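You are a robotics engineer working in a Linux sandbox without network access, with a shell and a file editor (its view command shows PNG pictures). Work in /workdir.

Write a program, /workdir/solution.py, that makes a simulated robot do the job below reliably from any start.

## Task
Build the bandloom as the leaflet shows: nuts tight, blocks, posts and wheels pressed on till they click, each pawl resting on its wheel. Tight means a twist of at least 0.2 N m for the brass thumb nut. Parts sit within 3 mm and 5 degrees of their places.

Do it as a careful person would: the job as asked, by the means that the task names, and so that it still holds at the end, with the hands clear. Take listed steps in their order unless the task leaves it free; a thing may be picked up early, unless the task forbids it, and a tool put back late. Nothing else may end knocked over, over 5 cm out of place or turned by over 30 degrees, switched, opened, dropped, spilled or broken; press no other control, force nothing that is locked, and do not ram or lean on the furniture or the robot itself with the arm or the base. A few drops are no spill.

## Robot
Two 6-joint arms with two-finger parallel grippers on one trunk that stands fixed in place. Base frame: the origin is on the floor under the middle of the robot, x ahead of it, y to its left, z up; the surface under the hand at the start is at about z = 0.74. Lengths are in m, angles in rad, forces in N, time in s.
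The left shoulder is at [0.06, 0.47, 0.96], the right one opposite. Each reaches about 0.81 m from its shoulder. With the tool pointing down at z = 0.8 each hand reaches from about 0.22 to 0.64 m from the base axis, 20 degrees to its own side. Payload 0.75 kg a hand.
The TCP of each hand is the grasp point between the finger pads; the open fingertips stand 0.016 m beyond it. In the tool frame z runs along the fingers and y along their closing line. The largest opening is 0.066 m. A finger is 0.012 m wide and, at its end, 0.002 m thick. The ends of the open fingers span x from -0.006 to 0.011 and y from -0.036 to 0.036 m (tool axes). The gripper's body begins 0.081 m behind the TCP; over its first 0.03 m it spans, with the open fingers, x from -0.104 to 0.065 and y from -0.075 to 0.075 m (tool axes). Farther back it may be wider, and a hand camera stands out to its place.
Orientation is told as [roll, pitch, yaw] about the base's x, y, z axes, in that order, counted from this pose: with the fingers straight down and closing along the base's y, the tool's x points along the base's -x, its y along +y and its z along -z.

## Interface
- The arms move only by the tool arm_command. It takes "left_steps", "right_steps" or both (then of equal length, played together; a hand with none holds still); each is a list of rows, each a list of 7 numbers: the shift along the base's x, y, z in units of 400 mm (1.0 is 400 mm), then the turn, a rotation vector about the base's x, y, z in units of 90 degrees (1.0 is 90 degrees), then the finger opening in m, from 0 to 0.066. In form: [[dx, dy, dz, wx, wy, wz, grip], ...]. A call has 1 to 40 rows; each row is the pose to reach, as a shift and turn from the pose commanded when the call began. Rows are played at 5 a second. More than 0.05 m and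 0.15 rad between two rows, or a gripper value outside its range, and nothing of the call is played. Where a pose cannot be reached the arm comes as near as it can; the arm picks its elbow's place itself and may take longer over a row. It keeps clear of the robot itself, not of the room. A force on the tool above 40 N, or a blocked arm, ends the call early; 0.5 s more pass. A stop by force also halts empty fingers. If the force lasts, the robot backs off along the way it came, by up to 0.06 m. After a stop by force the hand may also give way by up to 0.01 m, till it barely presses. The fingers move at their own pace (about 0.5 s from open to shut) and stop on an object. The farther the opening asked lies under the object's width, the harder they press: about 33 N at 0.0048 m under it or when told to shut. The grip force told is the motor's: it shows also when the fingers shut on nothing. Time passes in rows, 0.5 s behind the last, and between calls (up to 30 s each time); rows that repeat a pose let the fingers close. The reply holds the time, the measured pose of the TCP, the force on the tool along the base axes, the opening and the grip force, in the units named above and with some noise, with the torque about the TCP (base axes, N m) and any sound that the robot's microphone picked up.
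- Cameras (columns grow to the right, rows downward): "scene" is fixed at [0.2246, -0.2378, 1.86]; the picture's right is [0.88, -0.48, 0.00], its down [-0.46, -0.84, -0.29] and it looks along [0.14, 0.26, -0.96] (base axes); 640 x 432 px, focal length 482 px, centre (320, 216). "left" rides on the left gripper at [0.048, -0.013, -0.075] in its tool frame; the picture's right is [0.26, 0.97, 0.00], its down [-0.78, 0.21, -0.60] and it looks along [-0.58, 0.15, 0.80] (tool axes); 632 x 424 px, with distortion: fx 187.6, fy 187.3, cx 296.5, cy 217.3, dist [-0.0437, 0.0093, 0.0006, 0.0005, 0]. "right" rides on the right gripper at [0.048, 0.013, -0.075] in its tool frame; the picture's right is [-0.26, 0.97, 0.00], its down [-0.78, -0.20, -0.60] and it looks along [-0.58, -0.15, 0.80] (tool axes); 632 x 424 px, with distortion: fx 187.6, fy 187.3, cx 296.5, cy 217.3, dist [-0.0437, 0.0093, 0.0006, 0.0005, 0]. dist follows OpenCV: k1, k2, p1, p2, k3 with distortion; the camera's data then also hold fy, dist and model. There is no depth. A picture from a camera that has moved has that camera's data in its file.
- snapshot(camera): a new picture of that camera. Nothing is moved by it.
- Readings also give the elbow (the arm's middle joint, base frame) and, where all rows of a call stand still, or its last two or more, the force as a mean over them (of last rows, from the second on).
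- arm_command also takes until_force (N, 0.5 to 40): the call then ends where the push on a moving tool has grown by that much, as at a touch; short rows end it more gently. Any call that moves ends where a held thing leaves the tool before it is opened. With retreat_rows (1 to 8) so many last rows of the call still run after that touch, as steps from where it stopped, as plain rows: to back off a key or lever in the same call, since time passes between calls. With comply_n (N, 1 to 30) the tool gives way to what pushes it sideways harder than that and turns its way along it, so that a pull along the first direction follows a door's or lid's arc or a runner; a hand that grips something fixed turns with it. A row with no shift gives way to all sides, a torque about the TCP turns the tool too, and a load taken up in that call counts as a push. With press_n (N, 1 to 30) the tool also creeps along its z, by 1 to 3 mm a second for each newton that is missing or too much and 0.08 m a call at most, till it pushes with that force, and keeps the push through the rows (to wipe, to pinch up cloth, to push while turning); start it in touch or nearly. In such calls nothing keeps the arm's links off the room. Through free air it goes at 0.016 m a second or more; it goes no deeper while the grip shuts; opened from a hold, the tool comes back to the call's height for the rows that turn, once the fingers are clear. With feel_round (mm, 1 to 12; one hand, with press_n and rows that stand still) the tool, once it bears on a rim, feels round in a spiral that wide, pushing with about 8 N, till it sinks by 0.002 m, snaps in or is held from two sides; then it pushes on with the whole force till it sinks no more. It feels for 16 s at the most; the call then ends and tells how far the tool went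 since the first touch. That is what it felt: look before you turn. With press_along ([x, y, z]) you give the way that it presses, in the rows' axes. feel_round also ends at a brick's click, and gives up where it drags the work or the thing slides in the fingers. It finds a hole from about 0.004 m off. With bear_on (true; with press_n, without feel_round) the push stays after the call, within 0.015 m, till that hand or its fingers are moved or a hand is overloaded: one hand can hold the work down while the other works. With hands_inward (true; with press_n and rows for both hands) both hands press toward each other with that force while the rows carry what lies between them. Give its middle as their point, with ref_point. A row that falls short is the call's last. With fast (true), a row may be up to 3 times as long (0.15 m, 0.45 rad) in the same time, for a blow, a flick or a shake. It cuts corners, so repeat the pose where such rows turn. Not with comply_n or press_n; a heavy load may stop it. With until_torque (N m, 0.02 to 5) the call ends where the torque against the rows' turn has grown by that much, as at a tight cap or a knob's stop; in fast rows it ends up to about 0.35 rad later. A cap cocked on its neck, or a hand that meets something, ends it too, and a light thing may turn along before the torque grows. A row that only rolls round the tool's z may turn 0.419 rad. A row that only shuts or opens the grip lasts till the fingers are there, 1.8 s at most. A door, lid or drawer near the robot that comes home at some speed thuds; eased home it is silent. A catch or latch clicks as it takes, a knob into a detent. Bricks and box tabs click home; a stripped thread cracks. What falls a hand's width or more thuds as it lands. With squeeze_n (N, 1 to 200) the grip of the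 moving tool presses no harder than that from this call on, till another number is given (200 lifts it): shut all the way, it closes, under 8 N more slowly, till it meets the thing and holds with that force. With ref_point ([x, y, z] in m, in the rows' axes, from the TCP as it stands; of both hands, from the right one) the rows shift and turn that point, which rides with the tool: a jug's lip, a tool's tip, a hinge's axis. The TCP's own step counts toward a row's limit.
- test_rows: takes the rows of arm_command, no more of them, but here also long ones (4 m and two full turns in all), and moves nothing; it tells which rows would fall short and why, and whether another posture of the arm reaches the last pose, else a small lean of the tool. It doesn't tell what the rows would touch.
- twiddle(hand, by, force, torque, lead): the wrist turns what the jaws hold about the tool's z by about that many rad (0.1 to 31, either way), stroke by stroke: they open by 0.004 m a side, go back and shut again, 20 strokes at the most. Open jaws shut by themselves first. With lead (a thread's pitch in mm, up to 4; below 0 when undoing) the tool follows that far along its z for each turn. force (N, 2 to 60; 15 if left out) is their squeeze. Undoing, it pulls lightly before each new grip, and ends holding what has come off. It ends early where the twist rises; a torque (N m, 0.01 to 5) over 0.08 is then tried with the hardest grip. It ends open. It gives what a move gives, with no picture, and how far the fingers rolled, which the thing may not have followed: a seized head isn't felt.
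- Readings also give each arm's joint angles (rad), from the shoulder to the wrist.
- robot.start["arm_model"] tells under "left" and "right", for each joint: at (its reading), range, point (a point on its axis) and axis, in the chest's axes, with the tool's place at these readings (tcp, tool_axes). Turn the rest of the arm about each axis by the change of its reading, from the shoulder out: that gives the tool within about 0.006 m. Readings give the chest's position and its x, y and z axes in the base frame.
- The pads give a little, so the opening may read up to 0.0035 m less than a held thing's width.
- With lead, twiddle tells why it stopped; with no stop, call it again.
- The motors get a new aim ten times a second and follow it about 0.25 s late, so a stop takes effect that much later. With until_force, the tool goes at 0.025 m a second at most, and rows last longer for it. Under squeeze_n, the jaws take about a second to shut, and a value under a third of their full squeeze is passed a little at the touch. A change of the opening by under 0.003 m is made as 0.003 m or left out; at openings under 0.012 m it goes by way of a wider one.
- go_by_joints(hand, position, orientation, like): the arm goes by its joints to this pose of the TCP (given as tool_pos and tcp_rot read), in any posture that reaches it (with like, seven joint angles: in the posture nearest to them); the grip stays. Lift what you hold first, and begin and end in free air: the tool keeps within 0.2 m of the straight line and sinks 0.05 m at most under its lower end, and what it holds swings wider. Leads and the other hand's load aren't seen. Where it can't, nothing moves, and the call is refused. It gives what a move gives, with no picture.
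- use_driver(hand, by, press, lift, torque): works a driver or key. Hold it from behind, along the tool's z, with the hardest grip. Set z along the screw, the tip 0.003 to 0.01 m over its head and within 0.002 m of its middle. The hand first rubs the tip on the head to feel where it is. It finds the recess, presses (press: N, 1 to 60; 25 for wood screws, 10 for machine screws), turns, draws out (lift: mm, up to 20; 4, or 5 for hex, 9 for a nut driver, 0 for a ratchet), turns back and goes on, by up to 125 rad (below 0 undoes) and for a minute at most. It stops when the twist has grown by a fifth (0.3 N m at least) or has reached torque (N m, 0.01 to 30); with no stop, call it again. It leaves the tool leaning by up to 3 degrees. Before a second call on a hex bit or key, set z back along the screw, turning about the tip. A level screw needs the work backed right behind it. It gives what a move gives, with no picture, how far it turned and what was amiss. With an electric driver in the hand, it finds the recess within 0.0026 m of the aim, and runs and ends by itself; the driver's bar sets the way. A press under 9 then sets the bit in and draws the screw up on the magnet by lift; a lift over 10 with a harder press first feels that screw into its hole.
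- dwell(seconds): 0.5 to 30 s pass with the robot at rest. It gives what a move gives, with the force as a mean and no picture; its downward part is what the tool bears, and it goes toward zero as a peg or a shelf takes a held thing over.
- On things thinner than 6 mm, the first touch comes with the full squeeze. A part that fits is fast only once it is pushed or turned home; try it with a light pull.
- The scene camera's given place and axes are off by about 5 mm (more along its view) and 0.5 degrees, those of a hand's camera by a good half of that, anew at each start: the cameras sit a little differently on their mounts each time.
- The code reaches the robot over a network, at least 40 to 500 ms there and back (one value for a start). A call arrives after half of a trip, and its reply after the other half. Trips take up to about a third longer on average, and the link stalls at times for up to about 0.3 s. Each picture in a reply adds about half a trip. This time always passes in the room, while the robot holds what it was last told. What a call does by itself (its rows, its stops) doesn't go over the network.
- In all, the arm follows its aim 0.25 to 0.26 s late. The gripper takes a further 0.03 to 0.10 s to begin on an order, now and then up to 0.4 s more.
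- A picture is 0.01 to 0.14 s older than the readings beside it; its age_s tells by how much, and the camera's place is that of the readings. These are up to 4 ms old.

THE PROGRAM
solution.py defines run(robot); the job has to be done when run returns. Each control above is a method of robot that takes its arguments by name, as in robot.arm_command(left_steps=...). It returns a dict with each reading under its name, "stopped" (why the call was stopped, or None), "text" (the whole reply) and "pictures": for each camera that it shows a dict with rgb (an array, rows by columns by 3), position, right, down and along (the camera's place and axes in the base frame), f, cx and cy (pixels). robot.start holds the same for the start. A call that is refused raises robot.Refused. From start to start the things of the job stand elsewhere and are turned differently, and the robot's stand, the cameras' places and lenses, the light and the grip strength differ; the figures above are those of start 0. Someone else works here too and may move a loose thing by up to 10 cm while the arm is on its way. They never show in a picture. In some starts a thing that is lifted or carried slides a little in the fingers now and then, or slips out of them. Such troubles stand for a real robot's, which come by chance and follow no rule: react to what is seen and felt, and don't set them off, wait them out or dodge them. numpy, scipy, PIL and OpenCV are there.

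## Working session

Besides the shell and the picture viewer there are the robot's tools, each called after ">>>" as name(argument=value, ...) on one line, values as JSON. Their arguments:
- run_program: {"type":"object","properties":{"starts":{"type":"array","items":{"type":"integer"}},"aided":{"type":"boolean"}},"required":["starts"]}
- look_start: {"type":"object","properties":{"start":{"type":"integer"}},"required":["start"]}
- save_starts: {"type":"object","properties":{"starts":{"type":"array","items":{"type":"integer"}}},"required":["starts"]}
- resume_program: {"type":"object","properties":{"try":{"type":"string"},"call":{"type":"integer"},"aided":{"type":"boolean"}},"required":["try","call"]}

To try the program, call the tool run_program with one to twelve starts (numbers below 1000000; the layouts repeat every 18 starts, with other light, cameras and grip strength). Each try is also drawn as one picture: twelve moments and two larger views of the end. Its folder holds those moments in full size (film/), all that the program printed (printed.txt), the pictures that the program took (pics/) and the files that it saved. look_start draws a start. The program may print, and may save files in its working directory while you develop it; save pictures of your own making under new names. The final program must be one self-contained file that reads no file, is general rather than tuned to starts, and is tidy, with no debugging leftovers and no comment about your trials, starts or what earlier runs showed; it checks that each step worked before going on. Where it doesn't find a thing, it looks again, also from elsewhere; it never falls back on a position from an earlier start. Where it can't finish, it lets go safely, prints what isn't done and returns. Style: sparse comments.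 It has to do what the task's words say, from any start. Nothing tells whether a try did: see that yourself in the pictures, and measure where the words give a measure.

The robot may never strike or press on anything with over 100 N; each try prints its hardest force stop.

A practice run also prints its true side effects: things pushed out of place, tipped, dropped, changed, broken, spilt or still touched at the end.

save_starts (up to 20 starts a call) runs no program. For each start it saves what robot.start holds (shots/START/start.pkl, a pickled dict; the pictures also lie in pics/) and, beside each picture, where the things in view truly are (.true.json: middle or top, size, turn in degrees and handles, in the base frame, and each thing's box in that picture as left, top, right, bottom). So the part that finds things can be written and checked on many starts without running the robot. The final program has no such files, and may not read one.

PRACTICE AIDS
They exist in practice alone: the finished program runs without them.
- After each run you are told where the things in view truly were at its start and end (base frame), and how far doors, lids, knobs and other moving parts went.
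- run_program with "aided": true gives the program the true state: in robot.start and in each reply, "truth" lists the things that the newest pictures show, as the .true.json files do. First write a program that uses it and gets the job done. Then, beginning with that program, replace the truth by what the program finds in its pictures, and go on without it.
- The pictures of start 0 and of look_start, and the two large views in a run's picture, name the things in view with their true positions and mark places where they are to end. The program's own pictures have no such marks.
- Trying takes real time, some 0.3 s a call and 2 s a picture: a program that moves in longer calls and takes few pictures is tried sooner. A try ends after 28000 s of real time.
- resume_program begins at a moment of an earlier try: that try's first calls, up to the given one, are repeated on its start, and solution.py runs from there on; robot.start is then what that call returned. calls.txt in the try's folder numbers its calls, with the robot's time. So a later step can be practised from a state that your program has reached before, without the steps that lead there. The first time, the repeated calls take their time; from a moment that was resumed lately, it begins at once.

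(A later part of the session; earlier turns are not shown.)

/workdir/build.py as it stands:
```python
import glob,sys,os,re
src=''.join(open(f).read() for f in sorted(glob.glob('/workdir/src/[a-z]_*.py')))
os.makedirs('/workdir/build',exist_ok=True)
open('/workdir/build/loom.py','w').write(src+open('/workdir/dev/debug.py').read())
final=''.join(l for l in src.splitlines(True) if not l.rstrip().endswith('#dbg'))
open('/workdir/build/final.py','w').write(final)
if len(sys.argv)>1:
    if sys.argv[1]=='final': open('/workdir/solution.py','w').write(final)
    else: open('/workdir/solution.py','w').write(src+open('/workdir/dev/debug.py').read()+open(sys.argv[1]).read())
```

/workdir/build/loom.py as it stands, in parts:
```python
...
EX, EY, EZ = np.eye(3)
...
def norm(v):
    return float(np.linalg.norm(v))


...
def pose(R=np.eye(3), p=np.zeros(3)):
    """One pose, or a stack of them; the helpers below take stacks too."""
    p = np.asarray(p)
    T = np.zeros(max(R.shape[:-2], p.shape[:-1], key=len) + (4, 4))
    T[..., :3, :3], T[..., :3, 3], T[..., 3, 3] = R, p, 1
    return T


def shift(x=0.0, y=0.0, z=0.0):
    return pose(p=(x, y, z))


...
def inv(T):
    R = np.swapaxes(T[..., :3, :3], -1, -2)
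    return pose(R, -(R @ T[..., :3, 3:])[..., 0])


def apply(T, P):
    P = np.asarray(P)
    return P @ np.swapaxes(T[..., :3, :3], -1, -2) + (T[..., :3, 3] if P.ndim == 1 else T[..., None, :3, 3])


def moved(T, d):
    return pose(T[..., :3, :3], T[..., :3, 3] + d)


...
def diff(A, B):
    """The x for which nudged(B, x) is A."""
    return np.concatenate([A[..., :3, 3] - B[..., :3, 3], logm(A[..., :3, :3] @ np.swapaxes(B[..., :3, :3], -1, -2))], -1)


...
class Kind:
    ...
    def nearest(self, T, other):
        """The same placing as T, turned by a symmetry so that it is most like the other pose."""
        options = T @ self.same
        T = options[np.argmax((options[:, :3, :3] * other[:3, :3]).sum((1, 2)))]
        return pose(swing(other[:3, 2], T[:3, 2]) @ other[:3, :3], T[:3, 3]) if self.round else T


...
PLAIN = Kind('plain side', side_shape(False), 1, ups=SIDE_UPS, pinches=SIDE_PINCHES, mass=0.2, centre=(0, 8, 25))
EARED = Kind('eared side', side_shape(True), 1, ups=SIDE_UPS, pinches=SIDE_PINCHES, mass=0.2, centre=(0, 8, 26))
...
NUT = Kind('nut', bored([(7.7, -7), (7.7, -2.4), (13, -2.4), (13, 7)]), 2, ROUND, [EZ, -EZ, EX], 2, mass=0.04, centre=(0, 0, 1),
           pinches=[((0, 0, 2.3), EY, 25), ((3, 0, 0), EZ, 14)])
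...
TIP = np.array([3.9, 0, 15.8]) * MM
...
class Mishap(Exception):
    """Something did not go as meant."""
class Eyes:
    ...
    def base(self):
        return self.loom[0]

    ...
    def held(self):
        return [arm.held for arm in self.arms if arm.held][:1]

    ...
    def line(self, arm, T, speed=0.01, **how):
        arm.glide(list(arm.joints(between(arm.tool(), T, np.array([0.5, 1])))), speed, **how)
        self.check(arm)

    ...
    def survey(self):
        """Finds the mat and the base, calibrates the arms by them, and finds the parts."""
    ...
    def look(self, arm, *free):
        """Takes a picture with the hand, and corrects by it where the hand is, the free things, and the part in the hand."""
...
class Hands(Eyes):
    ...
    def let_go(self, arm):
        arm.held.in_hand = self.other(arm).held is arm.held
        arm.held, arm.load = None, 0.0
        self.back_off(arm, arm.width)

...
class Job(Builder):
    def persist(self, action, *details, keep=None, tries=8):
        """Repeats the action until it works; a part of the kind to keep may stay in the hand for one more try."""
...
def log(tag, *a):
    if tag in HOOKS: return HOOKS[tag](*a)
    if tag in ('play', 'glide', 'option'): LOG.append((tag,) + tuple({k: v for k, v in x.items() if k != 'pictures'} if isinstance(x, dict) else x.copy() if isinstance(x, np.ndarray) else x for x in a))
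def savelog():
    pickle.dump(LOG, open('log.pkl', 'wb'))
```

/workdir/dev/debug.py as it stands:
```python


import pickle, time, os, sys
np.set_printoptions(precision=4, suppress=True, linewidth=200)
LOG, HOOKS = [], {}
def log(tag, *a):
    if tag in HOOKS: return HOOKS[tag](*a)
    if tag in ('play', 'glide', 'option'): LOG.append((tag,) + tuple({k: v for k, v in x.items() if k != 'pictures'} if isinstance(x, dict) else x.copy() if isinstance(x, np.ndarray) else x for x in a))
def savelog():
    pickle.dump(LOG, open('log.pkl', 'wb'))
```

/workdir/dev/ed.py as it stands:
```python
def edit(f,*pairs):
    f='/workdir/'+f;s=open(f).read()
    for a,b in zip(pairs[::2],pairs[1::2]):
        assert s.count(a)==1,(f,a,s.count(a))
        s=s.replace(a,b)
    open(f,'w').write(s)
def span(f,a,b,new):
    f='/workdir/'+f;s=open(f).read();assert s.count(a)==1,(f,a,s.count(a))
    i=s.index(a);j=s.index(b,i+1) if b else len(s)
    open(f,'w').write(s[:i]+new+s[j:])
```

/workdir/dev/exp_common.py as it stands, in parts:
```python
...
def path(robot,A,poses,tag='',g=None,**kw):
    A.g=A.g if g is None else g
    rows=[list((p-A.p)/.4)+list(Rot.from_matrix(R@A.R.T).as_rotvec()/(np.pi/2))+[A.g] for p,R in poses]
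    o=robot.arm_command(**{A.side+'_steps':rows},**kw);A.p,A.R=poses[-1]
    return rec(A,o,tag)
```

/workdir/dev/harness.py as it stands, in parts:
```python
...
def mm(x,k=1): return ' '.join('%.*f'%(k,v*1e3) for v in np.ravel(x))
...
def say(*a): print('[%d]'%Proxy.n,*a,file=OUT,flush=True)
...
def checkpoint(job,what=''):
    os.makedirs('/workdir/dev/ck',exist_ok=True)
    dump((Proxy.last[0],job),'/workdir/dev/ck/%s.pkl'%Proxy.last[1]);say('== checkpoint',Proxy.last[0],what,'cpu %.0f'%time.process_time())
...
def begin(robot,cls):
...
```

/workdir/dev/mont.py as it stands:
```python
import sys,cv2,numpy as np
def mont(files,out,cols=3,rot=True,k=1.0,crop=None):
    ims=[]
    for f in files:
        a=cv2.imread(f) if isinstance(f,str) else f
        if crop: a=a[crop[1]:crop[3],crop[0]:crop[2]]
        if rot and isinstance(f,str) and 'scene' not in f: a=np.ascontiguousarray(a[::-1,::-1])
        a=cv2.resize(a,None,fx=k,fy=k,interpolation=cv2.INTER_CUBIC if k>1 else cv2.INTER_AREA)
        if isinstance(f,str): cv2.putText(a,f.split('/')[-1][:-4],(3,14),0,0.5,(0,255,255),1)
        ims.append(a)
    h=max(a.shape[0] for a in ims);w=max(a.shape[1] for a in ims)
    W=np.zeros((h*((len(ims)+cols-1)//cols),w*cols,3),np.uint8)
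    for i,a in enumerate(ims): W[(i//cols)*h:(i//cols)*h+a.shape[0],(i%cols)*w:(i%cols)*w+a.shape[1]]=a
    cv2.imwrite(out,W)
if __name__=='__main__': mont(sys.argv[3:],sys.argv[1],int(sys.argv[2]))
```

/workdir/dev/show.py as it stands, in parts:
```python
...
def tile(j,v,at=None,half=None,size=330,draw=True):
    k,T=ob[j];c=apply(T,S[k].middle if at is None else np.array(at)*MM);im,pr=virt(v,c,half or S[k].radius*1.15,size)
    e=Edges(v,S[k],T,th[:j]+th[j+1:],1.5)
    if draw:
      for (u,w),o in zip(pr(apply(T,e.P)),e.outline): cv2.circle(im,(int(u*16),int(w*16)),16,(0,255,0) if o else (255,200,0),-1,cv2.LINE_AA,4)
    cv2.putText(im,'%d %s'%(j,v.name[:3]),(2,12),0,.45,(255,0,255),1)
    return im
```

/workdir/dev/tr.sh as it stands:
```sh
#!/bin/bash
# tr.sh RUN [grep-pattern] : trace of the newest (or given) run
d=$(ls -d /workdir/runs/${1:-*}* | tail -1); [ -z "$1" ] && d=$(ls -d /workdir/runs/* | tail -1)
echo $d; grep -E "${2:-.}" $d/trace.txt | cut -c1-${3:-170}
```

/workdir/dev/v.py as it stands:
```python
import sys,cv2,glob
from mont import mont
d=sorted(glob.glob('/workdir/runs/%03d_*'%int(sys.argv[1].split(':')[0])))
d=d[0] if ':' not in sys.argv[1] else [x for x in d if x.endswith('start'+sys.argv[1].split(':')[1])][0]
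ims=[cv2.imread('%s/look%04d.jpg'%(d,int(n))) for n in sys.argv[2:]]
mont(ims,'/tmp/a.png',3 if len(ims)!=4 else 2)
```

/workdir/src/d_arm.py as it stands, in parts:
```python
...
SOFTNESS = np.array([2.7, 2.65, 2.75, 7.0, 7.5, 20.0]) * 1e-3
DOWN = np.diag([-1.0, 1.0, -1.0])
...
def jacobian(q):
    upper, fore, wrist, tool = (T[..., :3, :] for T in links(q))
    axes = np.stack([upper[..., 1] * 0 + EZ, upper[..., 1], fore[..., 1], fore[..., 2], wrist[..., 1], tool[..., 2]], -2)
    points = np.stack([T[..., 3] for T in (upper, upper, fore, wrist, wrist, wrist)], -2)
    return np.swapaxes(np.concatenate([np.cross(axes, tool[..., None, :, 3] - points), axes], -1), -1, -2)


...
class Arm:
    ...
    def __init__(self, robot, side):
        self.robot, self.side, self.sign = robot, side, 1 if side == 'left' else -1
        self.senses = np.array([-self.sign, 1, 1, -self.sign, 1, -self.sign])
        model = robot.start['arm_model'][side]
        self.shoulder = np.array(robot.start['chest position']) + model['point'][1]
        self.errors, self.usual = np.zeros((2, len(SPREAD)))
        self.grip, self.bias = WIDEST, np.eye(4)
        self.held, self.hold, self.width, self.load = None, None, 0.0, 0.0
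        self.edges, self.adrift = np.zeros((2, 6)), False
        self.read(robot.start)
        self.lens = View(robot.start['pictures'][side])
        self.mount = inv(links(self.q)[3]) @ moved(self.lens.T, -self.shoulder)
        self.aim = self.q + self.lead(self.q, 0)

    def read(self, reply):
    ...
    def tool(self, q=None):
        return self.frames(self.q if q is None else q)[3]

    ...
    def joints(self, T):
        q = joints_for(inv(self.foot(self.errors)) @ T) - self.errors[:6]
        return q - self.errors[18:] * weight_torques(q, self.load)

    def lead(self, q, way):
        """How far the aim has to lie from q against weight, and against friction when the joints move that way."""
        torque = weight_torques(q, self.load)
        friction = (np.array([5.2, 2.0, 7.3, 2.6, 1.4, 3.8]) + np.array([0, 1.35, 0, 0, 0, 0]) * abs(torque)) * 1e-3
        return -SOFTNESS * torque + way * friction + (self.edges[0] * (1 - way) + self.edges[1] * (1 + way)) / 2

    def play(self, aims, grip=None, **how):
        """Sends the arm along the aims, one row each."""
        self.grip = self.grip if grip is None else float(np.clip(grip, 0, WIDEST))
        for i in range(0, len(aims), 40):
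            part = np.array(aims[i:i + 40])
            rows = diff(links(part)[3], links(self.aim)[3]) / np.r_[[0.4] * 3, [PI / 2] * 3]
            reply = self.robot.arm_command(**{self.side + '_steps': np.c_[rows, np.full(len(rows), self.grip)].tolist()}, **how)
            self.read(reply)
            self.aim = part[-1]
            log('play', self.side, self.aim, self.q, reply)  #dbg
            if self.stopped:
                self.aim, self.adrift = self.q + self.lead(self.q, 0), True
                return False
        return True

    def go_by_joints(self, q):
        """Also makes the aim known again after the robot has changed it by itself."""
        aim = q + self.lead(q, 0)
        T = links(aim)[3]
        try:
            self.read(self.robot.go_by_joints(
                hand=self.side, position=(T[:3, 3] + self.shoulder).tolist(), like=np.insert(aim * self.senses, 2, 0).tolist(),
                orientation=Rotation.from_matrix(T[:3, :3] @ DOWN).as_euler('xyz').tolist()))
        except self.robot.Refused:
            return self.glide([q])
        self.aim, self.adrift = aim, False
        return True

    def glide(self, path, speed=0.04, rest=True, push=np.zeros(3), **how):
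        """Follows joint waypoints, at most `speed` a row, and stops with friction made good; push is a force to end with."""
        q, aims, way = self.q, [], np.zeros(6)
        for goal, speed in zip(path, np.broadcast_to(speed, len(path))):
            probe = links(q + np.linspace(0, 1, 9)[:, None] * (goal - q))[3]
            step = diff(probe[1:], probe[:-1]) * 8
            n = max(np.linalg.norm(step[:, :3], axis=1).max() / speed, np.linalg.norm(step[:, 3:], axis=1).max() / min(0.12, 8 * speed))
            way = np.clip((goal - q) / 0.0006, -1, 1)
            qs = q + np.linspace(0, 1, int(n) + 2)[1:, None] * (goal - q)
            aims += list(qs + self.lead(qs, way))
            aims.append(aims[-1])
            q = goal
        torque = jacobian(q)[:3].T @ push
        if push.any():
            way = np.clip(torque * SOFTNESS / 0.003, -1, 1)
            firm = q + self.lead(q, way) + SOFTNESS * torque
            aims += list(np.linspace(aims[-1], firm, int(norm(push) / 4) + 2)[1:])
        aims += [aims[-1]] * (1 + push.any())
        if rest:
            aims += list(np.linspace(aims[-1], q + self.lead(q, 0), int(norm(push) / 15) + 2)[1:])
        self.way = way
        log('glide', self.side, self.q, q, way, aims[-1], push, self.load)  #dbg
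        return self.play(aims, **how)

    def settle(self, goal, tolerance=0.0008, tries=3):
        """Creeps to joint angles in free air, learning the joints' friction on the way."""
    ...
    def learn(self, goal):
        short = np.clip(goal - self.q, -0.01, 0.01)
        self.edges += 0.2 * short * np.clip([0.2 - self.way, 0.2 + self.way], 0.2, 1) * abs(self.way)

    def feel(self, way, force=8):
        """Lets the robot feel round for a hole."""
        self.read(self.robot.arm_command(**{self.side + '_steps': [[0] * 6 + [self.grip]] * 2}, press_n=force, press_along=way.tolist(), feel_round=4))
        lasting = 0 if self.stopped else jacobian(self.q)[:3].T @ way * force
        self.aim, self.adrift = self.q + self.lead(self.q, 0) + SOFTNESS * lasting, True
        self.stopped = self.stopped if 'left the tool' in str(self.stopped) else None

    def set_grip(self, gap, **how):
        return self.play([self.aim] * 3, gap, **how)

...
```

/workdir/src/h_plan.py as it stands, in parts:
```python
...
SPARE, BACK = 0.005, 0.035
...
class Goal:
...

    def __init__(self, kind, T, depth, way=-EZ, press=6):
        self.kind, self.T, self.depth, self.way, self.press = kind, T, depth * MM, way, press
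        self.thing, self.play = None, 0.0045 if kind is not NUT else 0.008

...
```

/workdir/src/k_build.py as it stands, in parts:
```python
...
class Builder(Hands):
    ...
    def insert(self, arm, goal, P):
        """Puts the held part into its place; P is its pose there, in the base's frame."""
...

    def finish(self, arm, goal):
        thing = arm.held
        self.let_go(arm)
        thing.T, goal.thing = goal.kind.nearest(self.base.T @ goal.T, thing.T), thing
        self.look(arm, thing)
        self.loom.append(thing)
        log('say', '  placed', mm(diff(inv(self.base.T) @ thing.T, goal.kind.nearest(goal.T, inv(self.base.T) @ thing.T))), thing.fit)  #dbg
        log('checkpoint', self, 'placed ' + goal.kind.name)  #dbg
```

```bash
cd /workdir; dev/tr.sh "" . 220 | grep -v -E "hold |seen .* fit|^(left|right|chest)"
```

```text
/workdir/runs/030_start0
[183] plan plain side 0.1 ['L14']
[190]   hover 1.6 -1.3 22.5 2.4 -3.4 -3.0
[191]   tap 1.9 -0.4 21.1 5.8 -4.5 -1.4 [ 5.  -4.5  4.8]
[192]   >> arm_command  the left tool went since the first touch: [-0.0032, 0.0014, -0.0019]
[193]   felt -0.2 -5.0 20.5 -26.2 13.5 3.5
[194]   tap 0.5 2.2 12.0 -1.8 3.2 -4.2 [ 0.3 -0.5  3.3]
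[195]   tap 0.8 1.0 4.0 0.8 -2.6 2.7 [-7.2  4.4  0.8]
[196]   tap 0.5 2.2 0.1 -0.3 1.9 1.8 [-7.2  5.3  7.8]
[196] == checkpoint 196 inserted plain side cpu 4
[199]   placed -0.1 0.0 1.1 -0.6 -2.8 1.1 0.7096326888187267
[199] == checkpoint 198 placed plain side cpu 4
[202] lost nut [0.3729 0.3229 0.7559]
[210] search ['nut'] [0.3729 0.3229 0.7559] 0.0373824115301167 [(array([0.3737, 0.3233, 0.7565]), np.float64(0.48))]
[210] plan eared side 0.0 ['L13']
[220]   close left eared side miss -1.9 -0.2 -0.8 1.8 -0.7 -0.3 gap 13.7 13.4 32.7
[222] == checkpoint 221 holding eared side cpu 7
[222] plan eared side 0.0 ['L14']
[227]   hover -0.2 0.0 22.6 -0.4 0.8 0.5
[228]   tap 0.3 -1.4 13.9 -2.6 1.8 -4.1 [ 0.  -0.7 -4.1]
[229]   tap 1.9 -1.0 9.8 0.2 -4.1 -2.4 [-1.9  2.  -0.2]
[230]   tap 0.7 -1.0 3.2 -1.0 1.2 -3.1 [-3.6  2.3 -1.4]
[231]   tap 0.9 -0.3 2.8 -1.7 -2.8 2.6 [-3.5  4.6  8.9]
[231] == checkpoint 231 inserted eared side cpu 8
[234]   placed -0.3 0.5 0.8 2.1 7.6 0.8 0.7231725195060777
[234] == checkpoint 233 placed eared side cpu 8
[236] lost wheel [0.4495 0.6058 0.7512]
[245] search ['wheel'] [0.4495 0.6058 0.7512] 0.0428281916106675 [(array([0.4467, 0.6054, 0.7504]), np.float64(0.25))]
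[245] plan nut 0.9 ['L25']
[252]   close left nut miss -0.6 -0.5 0.4 5.2 -0.2 4.7 gap 25.8 25.0 32.6
[254] == checkpoint 253 holding nut cpu 11
[254] plan nut 0.3 ['L26']
[261]   hover 0.3 0.3 12.1 1.5 4.1 -2.7
[262]   tap 1.1 0.4 7.1 -0.9 -2.0 -0.1 [ 1.1 -0.8  2.6]
[263]   tap 1.1 0.5 7.1 4.1 -3.9 -1.8 [-4.6  4.2  7.1]
[263] == checkpoint 263 nut on cpu 11
[271] nut -1.1 1.4 3.7 0.6681141657288103
[272] down -0.3 -0.0 6.4 q6 -2.80 lag 3 gap 31.9 [ 1.1  0.1 -1.2] tq 0.01 tilt -1 0
[274] turn 1.2 0.9 6.0 q6 -0.01 lag 9 gap 23.9 [ 5.4 -4.1  9.3] tq 0.1 tilt 3 -4
[275] turn 0.0 -0.5 5.2 q6 2.79 lag 6 gap 23.9 [-1.9  1.2  5.3] tq 0.1 tilt -3 2
[276] rest 0.1 -0.5 5.2 q6 2.79 lag 2 gap 23.9 [-0.7  1.8  0.1] tq 0.04 tilt -4 3
[279] nut -0.9 1.3 4.1 0.5908683606995409
[282] down -0.7 0.4 5.7 q6 -2.80 lag -0 gap 31.2 [-0.3 -0.3 -0.6] tq 0.02 tilt -4 -1
[284] turn 0.8 1.1 4.9 q6 -0.01 lag 7 gap 23.9 [ 4.6 -4.9  7.5] tq 0.07 tilt 0 -4
[285] turn 0.2 -0.4 4.5 q6 2.79 lag 7 gap 23.9 [-1.9  1.5  7.9] tq 0.1 tilt -5 1
[286] rest 0.1 -0.5 4.5 q6 2.80 lag -4 gap 23.9 [-1.2  0.5  0.7] tq -0.01 tilt -8 2
[289] nut -0.2 1.3 4.0 0.5951194447796444
[293] down 0.6 -1.4 4.4 q6 -2.80 lag -2 gap 31.2 [-2.   1.7 -1. ] tq -0.04 tilt -5 -3
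[295] turn 1.4 1.0 3.8 q6 -0.01 lag 9 gap 23.9 [ 2.2 -2.1  7.7] tq 0.09 tilt 1 -8
[296] turn 0.2 -1.1 3.1 q6 2.79 lag 7 gap 23.9 [ 4.  -4.2 10.3] tq 0.11 tilt -5 1
[297] rest 0.2 -1.2 3.2 q6 2.79 lag -1 gap 23.9 [ 3.3 -2.7  0.5] tq 0.1 tilt -5 1
[300] nut -0.8 1.2 2.8 0.5727864072310755
[304] down -0.2 -0.9 3.6 q6 -2.80 lag 2 gap 31.2 [-3.9  3.4 -0.4] tq -0.02 tilt -1 3
[306] turn 1.3 0.8 3.2 q6 -0.01 lag 7 gap 23.9 [ 5.  -4.6  7.6] tq 0.08 tilt 4 -6
[307] turn 0.5 -1.4 2.7 q6 2.79 lag 6 gap 23.9 [ 1.2 -2.2  6.2] tq 0.09 tilt 1 3
[308] rest 0.5 -1.3 2.6 q6 2.79 lag 1 gap 23.9 [ 4.3 -4.6  2.2] tq -0.01 tilt 2 2
[311] nut -1.1 0.9 1.9 0.609670208551438
[314] down -0.5 -0.7 3.3 q6 -2.80 lag -1 gap 31.2 [-3.5  4.1 -0.3] tq 0.03 tilt -3 2
[316] turn 1.3 0.6 2.6 q6 -0.01 lag 9 gap 23.9 [ 2.4 -3.   6.3] tq 0.13 tilt 1 -2
[317] turn 0.2 -1.2 1.9 q6 2.79 lag 11 gap 23.9 [ 1.6 -0.8  7.3] tq 0.09 tilt -4 5
[318] rest 0.2 -1.2 1.9 q6 2.79 lag 1 gap 23.9 [ 2.  -1.8 -0.1] tq -0.02 tilt -4 5
[321] nut -0.8 1.0 1.4 0.5938045992987816
[324] down 0.4 0.7 1.8 q6 -2.80 lag 0 gap 31.2 [ 0.  -1.  -0.4] tq 0.03 tilt 3 -3
[326] turn 0.8 0.5 1.1 q6 -0.01 lag 9 gap 23.9 [ 1.  -2.   9.2] tq 0.13 tilt 0 -1
[327] turn 0.3 -0.4 0.6 q6 2.79 lag 11 gap 23.9 [ 1.6 -1.5  7.9] tq 0.11 tilt -2 1
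[328] rest 0.3 -0.6 0.7 q6 2.79 lag -2 gap 23.9 [-2.9  2.6 -0.3] tq -0.04 tilt -4 2
[331] nut -0.8 1.0 0.7 0.5823383108747795
[332] down 0.6 0.3 1.2 q6 -2.80 lag 1 gap 31.2 [-0.6 -0.2 -1.2] tq 0.04 tilt -2 4
[334] turn -0.4 -0.8 0.2 q6 -0.01 lag 10 gap 23.9 [ 0.7 -2.   9.5] tq 0.09 tilt -9 6
[335] turn 1.1 3.3 -0.5 q6 2.79 lag 7 gap 25.1 [ 0.8 -0.3  4.1] tq 0.09 tilt 4 -4
[336] rest 1.2 3.5 -0.6 q6 2.79 lag -1 gap 25.1 [ 0.  -0.7 -0.2] tq -0.02 tilt 4 -4
[339] nut -0.4 1.6 -0.2 0.6133470599584938
[341] down -0.7 -0.2 0.8 q6 -2.80 lag -2 gap 31.2 [-2.7  2.6 -1.2] tq 0.01 tilt -1 3
[343]   >> arm_command stopped in row 8 (left hand): the torque grew by the amount asked; the commanded pose is now the measured one 
[343] turn -6.1 4.3 -1.1 q6 -1.92 lag -0 gap 25.5 [ 1.7 -0.6 -0.3] tq -0.13 tilt -1 5
[344] rest -6.0 4.2 -1.1 q6 -1.93 lag 11 gap 25.5 [ 1.1 -0.8  0.2] tq -0.07 tilt -3 4
[347] nut 1.1 2.5 -2.4 0.26174368498823675
[351] down -0.7 1.5 0.2 q6 -2.81 lag 15 gap 31.5 [ 3.8 -2.5  0.4] tq 0.02 tilt 0 -8
[353]   >> arm_command stopped in row 12 (left hand): the torque grew by the amount asked; the commanded pose is now the measured one 
[353] turn 4.9 6.8 2.9 q6 -0.91 lag 4 gap 0.0 [ 2.  -1.7 -0.2] tq -0.05 tilt 7 -52
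[354] rest 5.7 4.9 2.6 q6 -0.92 lag 11 gap 0.0 [ 0.9 -0.8  0. ] tq -0.07 tilt -1 -55
[356] == checkpoint 356 nut done cpu 12
```

```bash
cd /workdir/dev; python v.py 30 331 339 347
```

```text
(no output)
```

View /tmp/a.png

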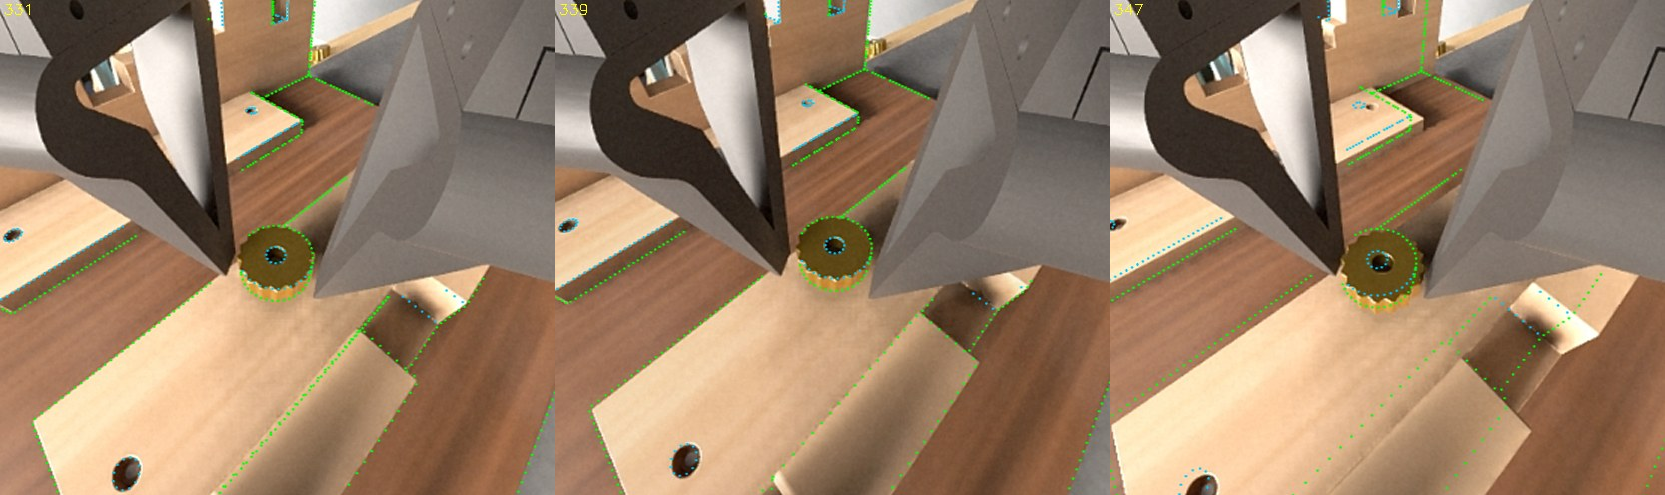

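```bash
cd /workdir; cat > dev/x_n.py <<'EOF'
exec(open('/workdir/dev/harness.py').read())
def run(robot):
    job,resumed=begin(robot,Job);arm=job.arms[0];goal=job.steps[1][0]
    def st(w): say(w,'nut in tool',mm(apply(inv(arm.tool()),(job.base.T@goal.T)[:3,3])),'q6 %.2f lag %.0f'%(arm.q[5],1e3*(arm.aim[5]-arm.q[5])),'gap',mm(arm.gap),'fz',arm.force[2],'tq',arm.torque[2])
    try:
        thing=arm.held;job.let_go(arm);job.line(arm,moved(arm.tool(),.04*EZ));arm.go_by_joints(arm.q);n=0
        for k in range(9):
            N=job.base.T@goal.T
            if k==0: thing.T=moved(N,.006*EZ)
            def at(z,q6):
                q=arm.joints(pose(DOWN,N[:3,3]+(z+TIP[2])*EZ));q[5]=q6;return q
            if k==0: arm.glide([at(.03,-2.8)],grip=.032)
            thing.T=moved(N,max(.006-.0009*k,0)*EZ);b=job.base.T;job.look(arm,thing);N=job.base.T@goal.T;say('nut',mm((thing.T-N)[:3,3]),'base',mm(diff(job.base.T,b)))
            h=max(.006-.001*k,0)
            arm.glide([at(h+.001,-2.8)],.004);arm.settle(at(h+.001,-2.8),.001)
            arm.set_grip(0)
            if arm.gap<.02: break
            q=arm.q.copy();tq=jacobian(q)[:3].T@(-6*EZ);a=q+arm.lead(q,np.sign(tq)*(abs(tq)>.5))+SOFTNESS*tq
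            qs=[-2.8,2.8] if k<6 else list(np.arange(-2.8,1.4,.7))+list(np.arange(1.4,2.81,.14)) if k==6 else np.arange(-2.8,0,.14)
            for q0,q6 in zip(qs,qs[1:]):
                m=int((q6-q0)/.23)+2;aims=np.tile(a,(m+3,1));aims[:,5]=np.r_[q0,np.linspace(q0,q6,m),q6,q6]
                arm.play(aims);st('turn') if k>=6 else 0
                if arm.torque[2]>.42: n+=1
                if n>1: break
            arm.glide([arm.q.copy()]);st('rest')
            arm.set_grip(.031)
            if n>1: break
            aims=np.tile(arm.aim,(18,1));aims[:,5]=np.r_[np.linspace(arm.aim[5],-2.8,16),-2.8,-2.8];arm.play(aims)
        job.line(arm,arm.tool()@shift(z=-.04));job.look(arm);checkpoint(job,'nut done')
    except Exception: say(traceback.format_exc()[-900:])
    savelog()
EOF
python build.py dev/x_n.py
```

```text
(no output)
```

>>> resume_program(try="030_start0", call=263)

```text
start 0: the program ran to its end; ended at 872 s after 114 calls; force stops 0; side effects: none; picture: runs/031_start0/film.png
truly, at the start (base frame, m): band loom base middle [0.53, 0.092, 0.779], turned -90.0 degrees; eared loom side middle [0.431, 0.501, 0.793], turned 174.0 degrees; plain loom side middle [0.495, 0.367, 0.786], turned 180.0 degrees; notched brace middle [0.559, -0.226, 0.76], turned 0.0 degrees; round warp beam middle [0.558, -0.109, 0.771], turned -90.0 degrees; notched brace middle [0.593, -0.264, 0.76], turned -4.0 degrees; round warp beam middle [0.558, -0.171, 0.771], turned -90.0 degrees; orange pawl middle [0.357, -0.269, 0.755], turned 180.0 degrees; orange pawl middle [0.394, -0.363, 0.752], turned -107.0 degrees; white rigid heddle middle [0.555, 0.289, 0.794], turned -90.0 degrees; yellow weft bobbin middle [0.444, -0.389, 0.755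], turned 178.0 degrees; brass thumb nut middle [0.359, 0.233, 0.756], turned 171.0 degrees; brass thumb nut middle [0.311, 0.344, 0.749], turned 175.0 degrees; black ratchet wheel middle [0.313, 0.107, 0.762], turned 105.0 degrees; black ratchet wheel middle [0.334, -0.192, 0.763], turned -144.0 degrees; bearing block middle [0.38, -0.073, 0.756], turned 170.0 degrees
truly, at the end (base frame, m): band loom base middle [0.446, 0.125, 0.779], turned -92.0 degrees; eared loom side middle [0.359, 0.128, 0.809], turned -92.0 degrees; plain loom side middle [0.482, 0.124, 0.802], turned 88.0 degrees; notched brace middle [0.559, -0.225, 0.76], turned 0.0 degrees; round warp beam middle [0.558, -0.109, 0.771], turned -90.0 degrees; notched brace middle [0.594, -0.263, 0.76], turned -4.0 degrees; round warp beam middle [0.558, -0.171, 0.771], turned -90.0 degrees; orange pawl middle [0.357, -0.269, 0.755], turned 180.0 degrees; orange pawl middle [0.394, -0.363, 0.751], turned -107.0 degrees; white rigid heddle middle [0.555, 0.29, 0.794], turned -90.0 degrees; yellow weft bobbin middle [0.444, -0.389, 0.755], turned 178.0 degrees; brass thumb nut middle [0.465, 0.124, 0.782], turned 112.0 degrees; brass thumb nut middle [0.311, 0.344, 0.749], turned 176.0 degrees; black ratchet wheel middle [0.445, 0.607, 0.754], turned 178.0 degrees; black ratchet wheel middle [0.334, -0.192, 0.763], turned -144.0 degrees; bearing block middle [0.375, -0.078, 0.756], turned 0.0 degrees
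```

```bash
cd /workdir; dev/tr.sh "" . 220 | grep -v -E "hold |seen .* fit|^(left|right|chest)"
```

```text
/workdir/runs/031_start0
[270] nut -0.6 0.9 5.6 base -0.5 -0.4 0.1 -0.4 0.3 -1.2
[276] rest nut in tool 0.9 -0.6 22.1 q6 2.80 lag 2 gap 23.9 fz -0.3 tq 0.05
[279] nut -0.7 0.7 5.0 base 0.2 -0.3 0.0 0.2 0.0 1.3
[283] rest nut in tool -1.0 -0.3 20.6 q6 2.79 lag -2 gap 23.9 fz 1.1 tq 0.05
[286] nut -0.8 0.8 4.1 base 0.3 -0.3 0.0 0.1 0.0 1.0
[293] rest nut in tool 1.6 -0.8 20.8 q6 2.79 lag 1 gap 23.9 fz -0.8 tq -0.03
[296] nut -0.5 1.1 3.0 base 0.1 -0.5 0.1 0.0 -0.0 0.2
[300] rest nut in tool -1.2 -0.5 18.4 q6 2.79 lag 2 gap 23.9 fz 1.4 tq 0.02
[303] nut -0.7 0.8 2.3 base 0.4 -0.3 0.0 -0.1 0.0 0.1
[308] rest nut in tool 0.0 -0.3 17.1 q6 2.79 lag -2 gap 23.9 fz 0.3 tq 0.01
[311] nut -0.6 0.8 1.4 base 0.3 -0.3 0.0 -0.0 0.0 -0.1
[316] rest nut in tool -1.5 -0.6 16.8 q6 2.79 lag 0 gap 23.9 fz 0.3 tq -0.01
[319] nut -0.5 0.9 0.5 base 0.2 -0.3 0.0 0.0 0.0 0.3
[323] turn nut in tool 0.1 0.1 16.9 q6 -2.11 lag 9 gap 23.9 fz 8.2 tq 0.06
[324] turn nut in tool 0.3 0.5 16.7 q6 -1.41 lag 5 gap 23.9 fz 7.0 tq 0.11
[325] turn nut in tool 0.8 0.6 16.4 q6 -0.70 lag 4 gap 23.9 fz 8.7 tq 0.11
[326] turn nut in tool 1.3 0.4 16.4 q6 -0.01 lag 8 gap 23.9 fz 6.3 tq 0.1
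[327] turn nut in tool 1.4 -0.0 16.3 q6 0.70 lag 2 gap 23.9 fz 6.7 tq 0.08
[328] turn nut in tool 1.3 -0.5 16.1 q6 1.39 lag 9 gap 23.9 fz 8.7 tq 0.11
[329] turn nut in tool 1.1 -0.4 16.1 q6 1.54 lag 4 gap 23.9 fz 8.6 tq 0.05
[330] turn nut in tool 1.1 -0.5 16.1 q6 1.67 lag 5 gap 23.9 fz 7.4 tq 0.1
[331] turn nut in tool 1.1 -0.5 16.1 q6 1.81 lag 8 gap 23.9 fz 8.1 tq 0.11
[332] turn nut in tool 1.0 -0.5 16.1 q6 1.96 lag 5 gap 23.9 fz 6.2 tq 0.17
[333] turn nut in tool 0.9 -0.6 16.0 q6 2.09 lag 8 gap 23.9 fz 7.9 tq 0.18
[334] turn nut in tool 0.7 -0.5 15.9 q6 2.23 lag 10 gap 23.9 fz 7.3 tq 0.3
[335] turn nut in tool 0.7 -0.6 15.7 q6 2.36 lag 15 gap 23.9 fz 7.2 tq 0.37
[336] turn nut in tool 0.2 -0.6 15.6 q6 2.50 lag 15 gap 24.3 fz 7.3 tq 0.36
[337] turn nut in tool -1.4 -0.4 15.4 q6 2.64 lag 17 gap 25.1 fz 4.6 tq 0.42
[338] turn nut in tool -2.8 -0.3 15.2 q6 2.79 lag 11 gap 25.5 fz 4.4 tq 0.25
[339] rest nut in tool -3.0 -0.3 15.1 q6 2.79 lag 1 gap 25.5 fz 1.9 tq 0.09
[342] nut -0.5 0.7 0.0 base 0.0 -0.3 0.0 0.1 0.0 0.6
[348] turn nut in tool -3.5 0.5 17.5 q6 -2.66 lag -2 gap 25.5 fz 9.0 tq 0.11
[349] turn nut in tool -5.1 0.2 17.7 q6 -2.53 lag 7 gap 24.3 fz 5.4 tq 0.13
[350] turn nut in tool -7.0 0.4 17.4 q6 -2.39 lag 13 gap 23.6 fz 7.8 tq 0.25
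[351] turn nut in tool -8.9 0.6 17.4 q6 -2.25 lag 10 gap 23.2 fz 6.2 tq 0.24
[352]   >> arm_command stopped in row 5 (left hand): the held thing left the tool; the commanded pose is now the measured one 
[352] turn nut in tool -15.0 -4.1 16.1 q6 -2.10 lag -0 gap 0.0 fz -0.6 tq 0.03
[353] turn nut in tool -15.3 -2.6 15.3 q6 -1.97 lag 8 gap 0.0 fz 8.7 tq 0.09
[354] turn nut in tool -15.4 -1.1 15.0 q6 -1.83 lag 6 gap 0.0 fz 9.1 tq 0.11
[355] turn nut in tool -15.5 0.5 14.4 q6 -1.69 lag 7 gap 0.0 fz 9.1 tq 0.1
[356] turn nut in tool -15.3 1.9 14.3 q6 -1.55 lag 8 gap 0.0 fz 8.9 tq 0.1
[357] turn nut in tool -15.3 3.1 14.1 q6 -1.41 lag 12 gap 0.0 fz 7.8 tq 0.11
[358] turn nut in tool -15.2 4.5 14.1 q6 -1.27 lag 14 gap 0.0 fz 8.8 tq 0.12
[359] turn nut in tool -15.1 6.3 14.0 q6 -1.13 lag 6 gap 0.0 fz 11.9 tq 0.1
[360] turn nut in tool -14.8 8.3 13.3 q6 -0.99 lag 6 gap 0.0 fz 10.5 tq 0.11
[361] turn nut in tool -14.1 9.9 12.6 q6 -0.85 lag 9 gap 0.0 fz 11.5 tq 0.13
[362] turn nut in tool -13.2 11.5 12.5 q6 -0.71 lag 9 gap 0.0 fz 10.5 tq 0.13
[363] turn nut in tool -11.9 12.9 12.1 q6 -0.56 lag 5 gap 0.0 fz 8.9 tq 0.13
[364] turn nut in tool -10.3 14.2 11.5 q6 -0.43 lag 9 gap 0.0 fz 12.4 tq 0.13
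[365] turn nut in tool -8.8 15.2 11.2 q6 -0.29 lag 8 gap 0.0 fz 7.9 tq 0.09
[366] turn nut in tool -6.6 15.9 10.4 q6 -0.15 lag 8 gap 0.0 fz 9.7 tq 0.16
[367] rest nut in tool -6.3 16.3 10.1 q6 -0.15 lag -1 gap 0.0 fz 3.0 tq -0.02
[370] nut 0.3 -2.3 -0.2 base -0.4 1.3 0.1 -0.0 0.5 -2.1
[377] == checkpoint 376 nut done cpu 2
```

```bash
cd /workdir
cat > /tmp/e.py <<'EOF'
import sys; sys.path.insert(0,'dev')
from ed import *
edit('src/d_arm.py',"self.aim, self.adrift = self.q + self.lead(self.q, 0), True","self.aim, self.adrift = self.q + self.lead(self.q, 0), 1.0",
"self.q + self.lead(self.q, 0) + SOFTNESS * lasting, True","self.q + self.lead(self.q, 0) + SOFTNESS * lasting, 1.0",
"self.aim, self.adrift = aim, False","self.aim, self.adrift = aim, 0.0","np.zeros((2, 6)), False","np.zeros((2, 6)), 0.0",
"        self.edges += 0.2 * short","        self.aim, self.adrift = self.aim - 0.7 * self.adrift * short, 0.5 * self.adrift\n        self.edges += 0.2 * short",
'''        torque = jacobian(q)[:3].T @ push
        if push.any():
            way = np.clip(torque * SOFTNESS / 0.003, -1, 1)
            firm = q + self.lead(q, way) + SOFTNESS * torque
            aims += list(np.linspace(aims[-1], firm, int(norm(push) / 4) + 2)[1:])
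''','''        if push.any():
            aims += list(np.linspace(aims[-1], self.pushing(q, push), int(norm(push) / 4) + 2)[1:])
''',
'''    def play(self''','''    def pushing(self, q, force):
        """The aim with which the tool pushes so hard at q."""
        give = SOFTNESS * (jacobian(q)[:3].T @ force)
        return q + self.lead(q, np.clip(give / 0.003, -1, 1)) + give

    def play(self''',
'''    def feel(self''','''    def roll(self, to, aim, step=0.23, **how):
        """Turns the last joint alone, while the others keep the aim."""
        rolls = np.linspace(self.aim[5], to, int(abs(to - self.aim[5]) / step) + 2)
        return self.play([np.r_[aim[:5], x] for x in np.r_[rolls, to, to]], **how)

    def feel(self''',
"        lasting = 0 if self.stopped else jacobian(self.q)[:3].T @ way * force\n        self.aim, self.adrift = self.q + self.lead(self.q, 0) + SOFTNESS * lasting, 1.0\n",
"        self.aim, self.adrift = self.pushing(self.q, way * (0 if self.stopped else force)), 1.0\n")
span('src/k_build.py','''    def finish(''',None,'''    def finish(self, arm, goal):
        thing = arm.held
        if goal.press:
            self.press(arm, goal)
        self.let_go(arm)
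        thing.T, goal.thing = goal.kind.nearest(self.base.T @ goal.T, thing.T), thing
        if goal.kind is NUT:
            self.screw(arm, goal)
        self.look(arm, thing)
        self.loom.append(thing)
        log('say', '  placed', mm(diff(inv(self.base.T) @ thing.T, goal.kind.nearest(goal.T, inv(self.base.T) @ thing.T))), thing.fit)  #dbg
        log('checkpoint', self, 'placed ' + goal.kind.name)  #dbg

    def press(self, arm, goal):
        way = self.base.T[:3, :3] @ goal.way
        for force in (10, 16, 22, 28, 34):
            arm.glide([arm.q], push=way * force, rest=False)
            log('say', '  press', force, mm(diff(inv(self.base.T) @ arm.tool() @ arm.hold, goal.T)[:3]), arm.force)  #dbg
            if 'click' in arm.text or arm.stopped:
                break
        arm.glide([arm.q])
        self.look(arm)

    def screw(self, arm, goal):
        """Runs the nut down its stud, stroke by stroke, and then tightens it while watching the twist."""
        def joints(height, aside=0.0):
            N = (self.base.T @ goal.T)[:3, 3]
            q = np.r_[arm.joints(pose(DOWN, N + (height + TIP[2]) * EZ))[:5], -2.8]
            return arm.joints(arm.tool(q) @ shift(x=-aside))

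        nut, height, seated = goal.thing, 0.006, False
        arm.glide([joints(0.03)], grip=0.032)
        for _ in range(14):
            nut.T = self.base.T @ goal.T @ shift(z=height)
            self.look(arm, nut)
            if nut.lost:
                raise Mishap('the nut is not on its stud')
            q = joints(height + 0.001 * (not seated), 0.003 * seated)
            arm.glide([q], 0.004)
            arm.settle(q, 0.001)
            arm.set_grip(0)
            start, aim, twist = arm.tool(), arm.pushing(arm.q, -6 * EZ), 0.0
            if abs(arm.gap - 0.025) < 0.003 and not seated:
                seated = not arm.roll(2.8, aim, until_torque=0.17)
                height = 0.0 if seated and height < 0.003 else max(height - 0.0009, 0.0)
                log('say', '  stroke', mm(height), seated, arm.q[5], arm.torque[2])  #dbg
            elif abs(arm.gap - 0.025) < 0.003:
                while arm.q[5] < -1.9 and twist < 0.4 and norm((arm.tool() - start)[:2, 3]) < 0.004 and not arm.stopped:
                    arm.roll(arm.aim[5] + 0.1, aim)
                    twist = max(twist, arm.torque[2])
                    log('say', '  twist', mm(apply(inv(arm.tool()), nut.T[:3, 3])), '%.2f' % arm.q[5], arm.torque[2], mm(arm.gap))  #dbg
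                seated = twist > 0.2
            arm.glide([arm.q])
            arm.set_grip(0.031)
            if twist > 0.34:
                return self.line(arm, arm.tool() @ shift(z=-BACK))
            arm.roll(-2.8, arm.aim, 0.38)
        raise Mishap('the nut does not come tight')
''')
edit('src/h_plan.py','way=-EZ, press=6','way=-EZ, press=0')
EOF
python /tmp/e.py; cat > dev/x_j.py <<'EOF'
exec(open('/workdir/dev/harness.py').read())
UPTO=3
def run(robot):
    job,resumed=begin(robot,Job)
    try:
        if not resumed: job.survey();checkpoint(job,'survey')
        if len(job.loom)==1 and not any(t.kind in (PLAIN,EARED) for t in job.held): job.persist(job.site_base)
        for goal in sum(job.steps[:UPTO],[]):
            if goal.thing: continue
            arm=next((a for a in job.arms if a.held),None)
            if arm and resumed and norm((arm.held.T-job.base.T@goal.T)[:3,3])<.009: job.finish(arm,goal)
            else: job.persist(job.place,goal,keep=goal.kind,tries=3)
    except Exception: say(traceback.format_exc()[-600:])
    savelog()
EOF
python build.py dev/x_j.py
```

```text
(no output)
```

>>> resume_program(try="030_start0", call=263)

```text
start 0: the program ran to its end; ended at 847 s after 97 calls; force stops 0; side effects: hl nut1 is still touched; picture: runs/032_start0/film.png
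truly, at the start (base frame, m): band loom base middle [0.53, 0.092, 0.779], turned -90.0 degrees; eared loom side middle [0.431, 0.501, 0.793], turned 174.0 degrees; plain loom side middle [0.495, 0.367, 0.786], turned 180.0 degrees; notched brace middle [0.559, -0.226, 0.76], turned 0.0 degrees; round warp beam middle [0.558, -0.109, 0.771], turned -90.0 degrees; notched brace middle [0.593, -0.264, 0.76], turned -4.0 degrees; round warp beam middle [0.558, -0.171, 0.771], turned -90.0 degrees; orange pawl middle [0.357, -0.269, 0.755], turned 180.0 degrees; orange pawl middle [0.394, -0.363, 0.752], turned -107.0 degrees; white rigid heddle middle [0.555, 0.289, 0.794], turned -90.0 degrees; yellow weft bobbin middle [0.444, -0.389, 0.755], turned 178.0 degrees; brass thumb nut middle [0.359, 0.233, 0.756], turned 171.0 degrees; brass thumb nut middle [0.311, 0.344, 0.749], turned 175.0 degrees; black ratchet wheel middle [0.313, 0.107, 0.762], turned 105.0 degrees; black ratchet wheel middle [0.334, -0.192, 0.763], turned -144.0 degrees; bearing block middle [0.38, -0.073, 0.756], turned 170.0 degrees
truly, at the end (base frame, m): band loom base middle [0.471, 0.118, 0.779], turned -91.0 degrees; eared loom side middle [0.384, 0.12, 0.809], turned -91.0 degrees; plain loom side middle [0.507, 0.117, 0.802], turned 89.0 degrees; notched brace middle [0.559, -0.226, 0.76], turned 0.0 degrees; round warp beam middle [0.558, -0.109, 0.771], turned -90.0 degrees; notched brace middle [0.594, -0.264, 0.76], turned -4.0 degrees; round warp beam middle [0.558, -0.171, 0.771], turned -90.0 degrees; orange pawl middle [0.357, -0.269, 0.755], turned 180.0 degrees; orange pawl middle [0.394, -0.363, 0.751], turned -108.0 degrees; white rigid heddle middle [0.555, 0.289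, 0.794], turned -90.0 degrees; yellow weft bobbin middle [0.444, -0.389, 0.755], turned 178.0 degrees; brass thumb nut middle [0.49, 0.118, 0.782], turned 109.0 degrees; brass thumb nut middle [0.311, 0.344, 0.749], turned 175.0 degrees; black ratchet wheel middle [0.445, 0.607, 0.754], turned 178.0 degrees; black ratchet wheel middle [0.334, -0.192, 0.763], turned -144.0 degrees; bearing block middle [0.376, -0.078, 0.756], turned 0.0 degrees
```

```bash
cd /workdir; dev/tr.sh "" . 220 | grep -v -E "seen .* fit|^(left|right|chest)"
```

```text
/workdir/runs/032_start0
[274]   stroke 5.1 False 2.7955890561145793 0.1
[284]   stroke 4.2 False 2.7960306508926465 0.04
[294]   stroke 3.3 False 2.7922933893639383 0.12
[303]   stroke 2.4 False 2.7929819379523173 0.09
[313]   stroke 1.5 False 2.79807431789257 0.06
[322]   stroke 0.6 False 2.7927349157365495 0.07
[330]   stroke 0.0 False 2.774311957021736 0.42
[338]   >> arm_command stopped in row 13 (left hand): the held thing left the tool; the commanded pose is now the measured one 
[338]   stroke 0.0 True -0.18188482484038768 -0.05
[360] Traceback (most recent call last):
  File "solution.py", line 2181, in run
    if arm and resumed and norm((arm.held.T-job.base.T@goal.T)[:3,3])<.009: job.finish(arm,goal)
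                                                                            ~~~~~~~~~~^^^^^^^^^^
  File "solution.py", line 2083, in finish
    self.screw(arm, goal)
    ~~~~~~~~~~^^^^^^^^^^^
  File "solution.py", line 2112, in screw
    raise Mishap('the nut is not on its stud')
<run_path>.Mishap: the nut is not on its stud
```

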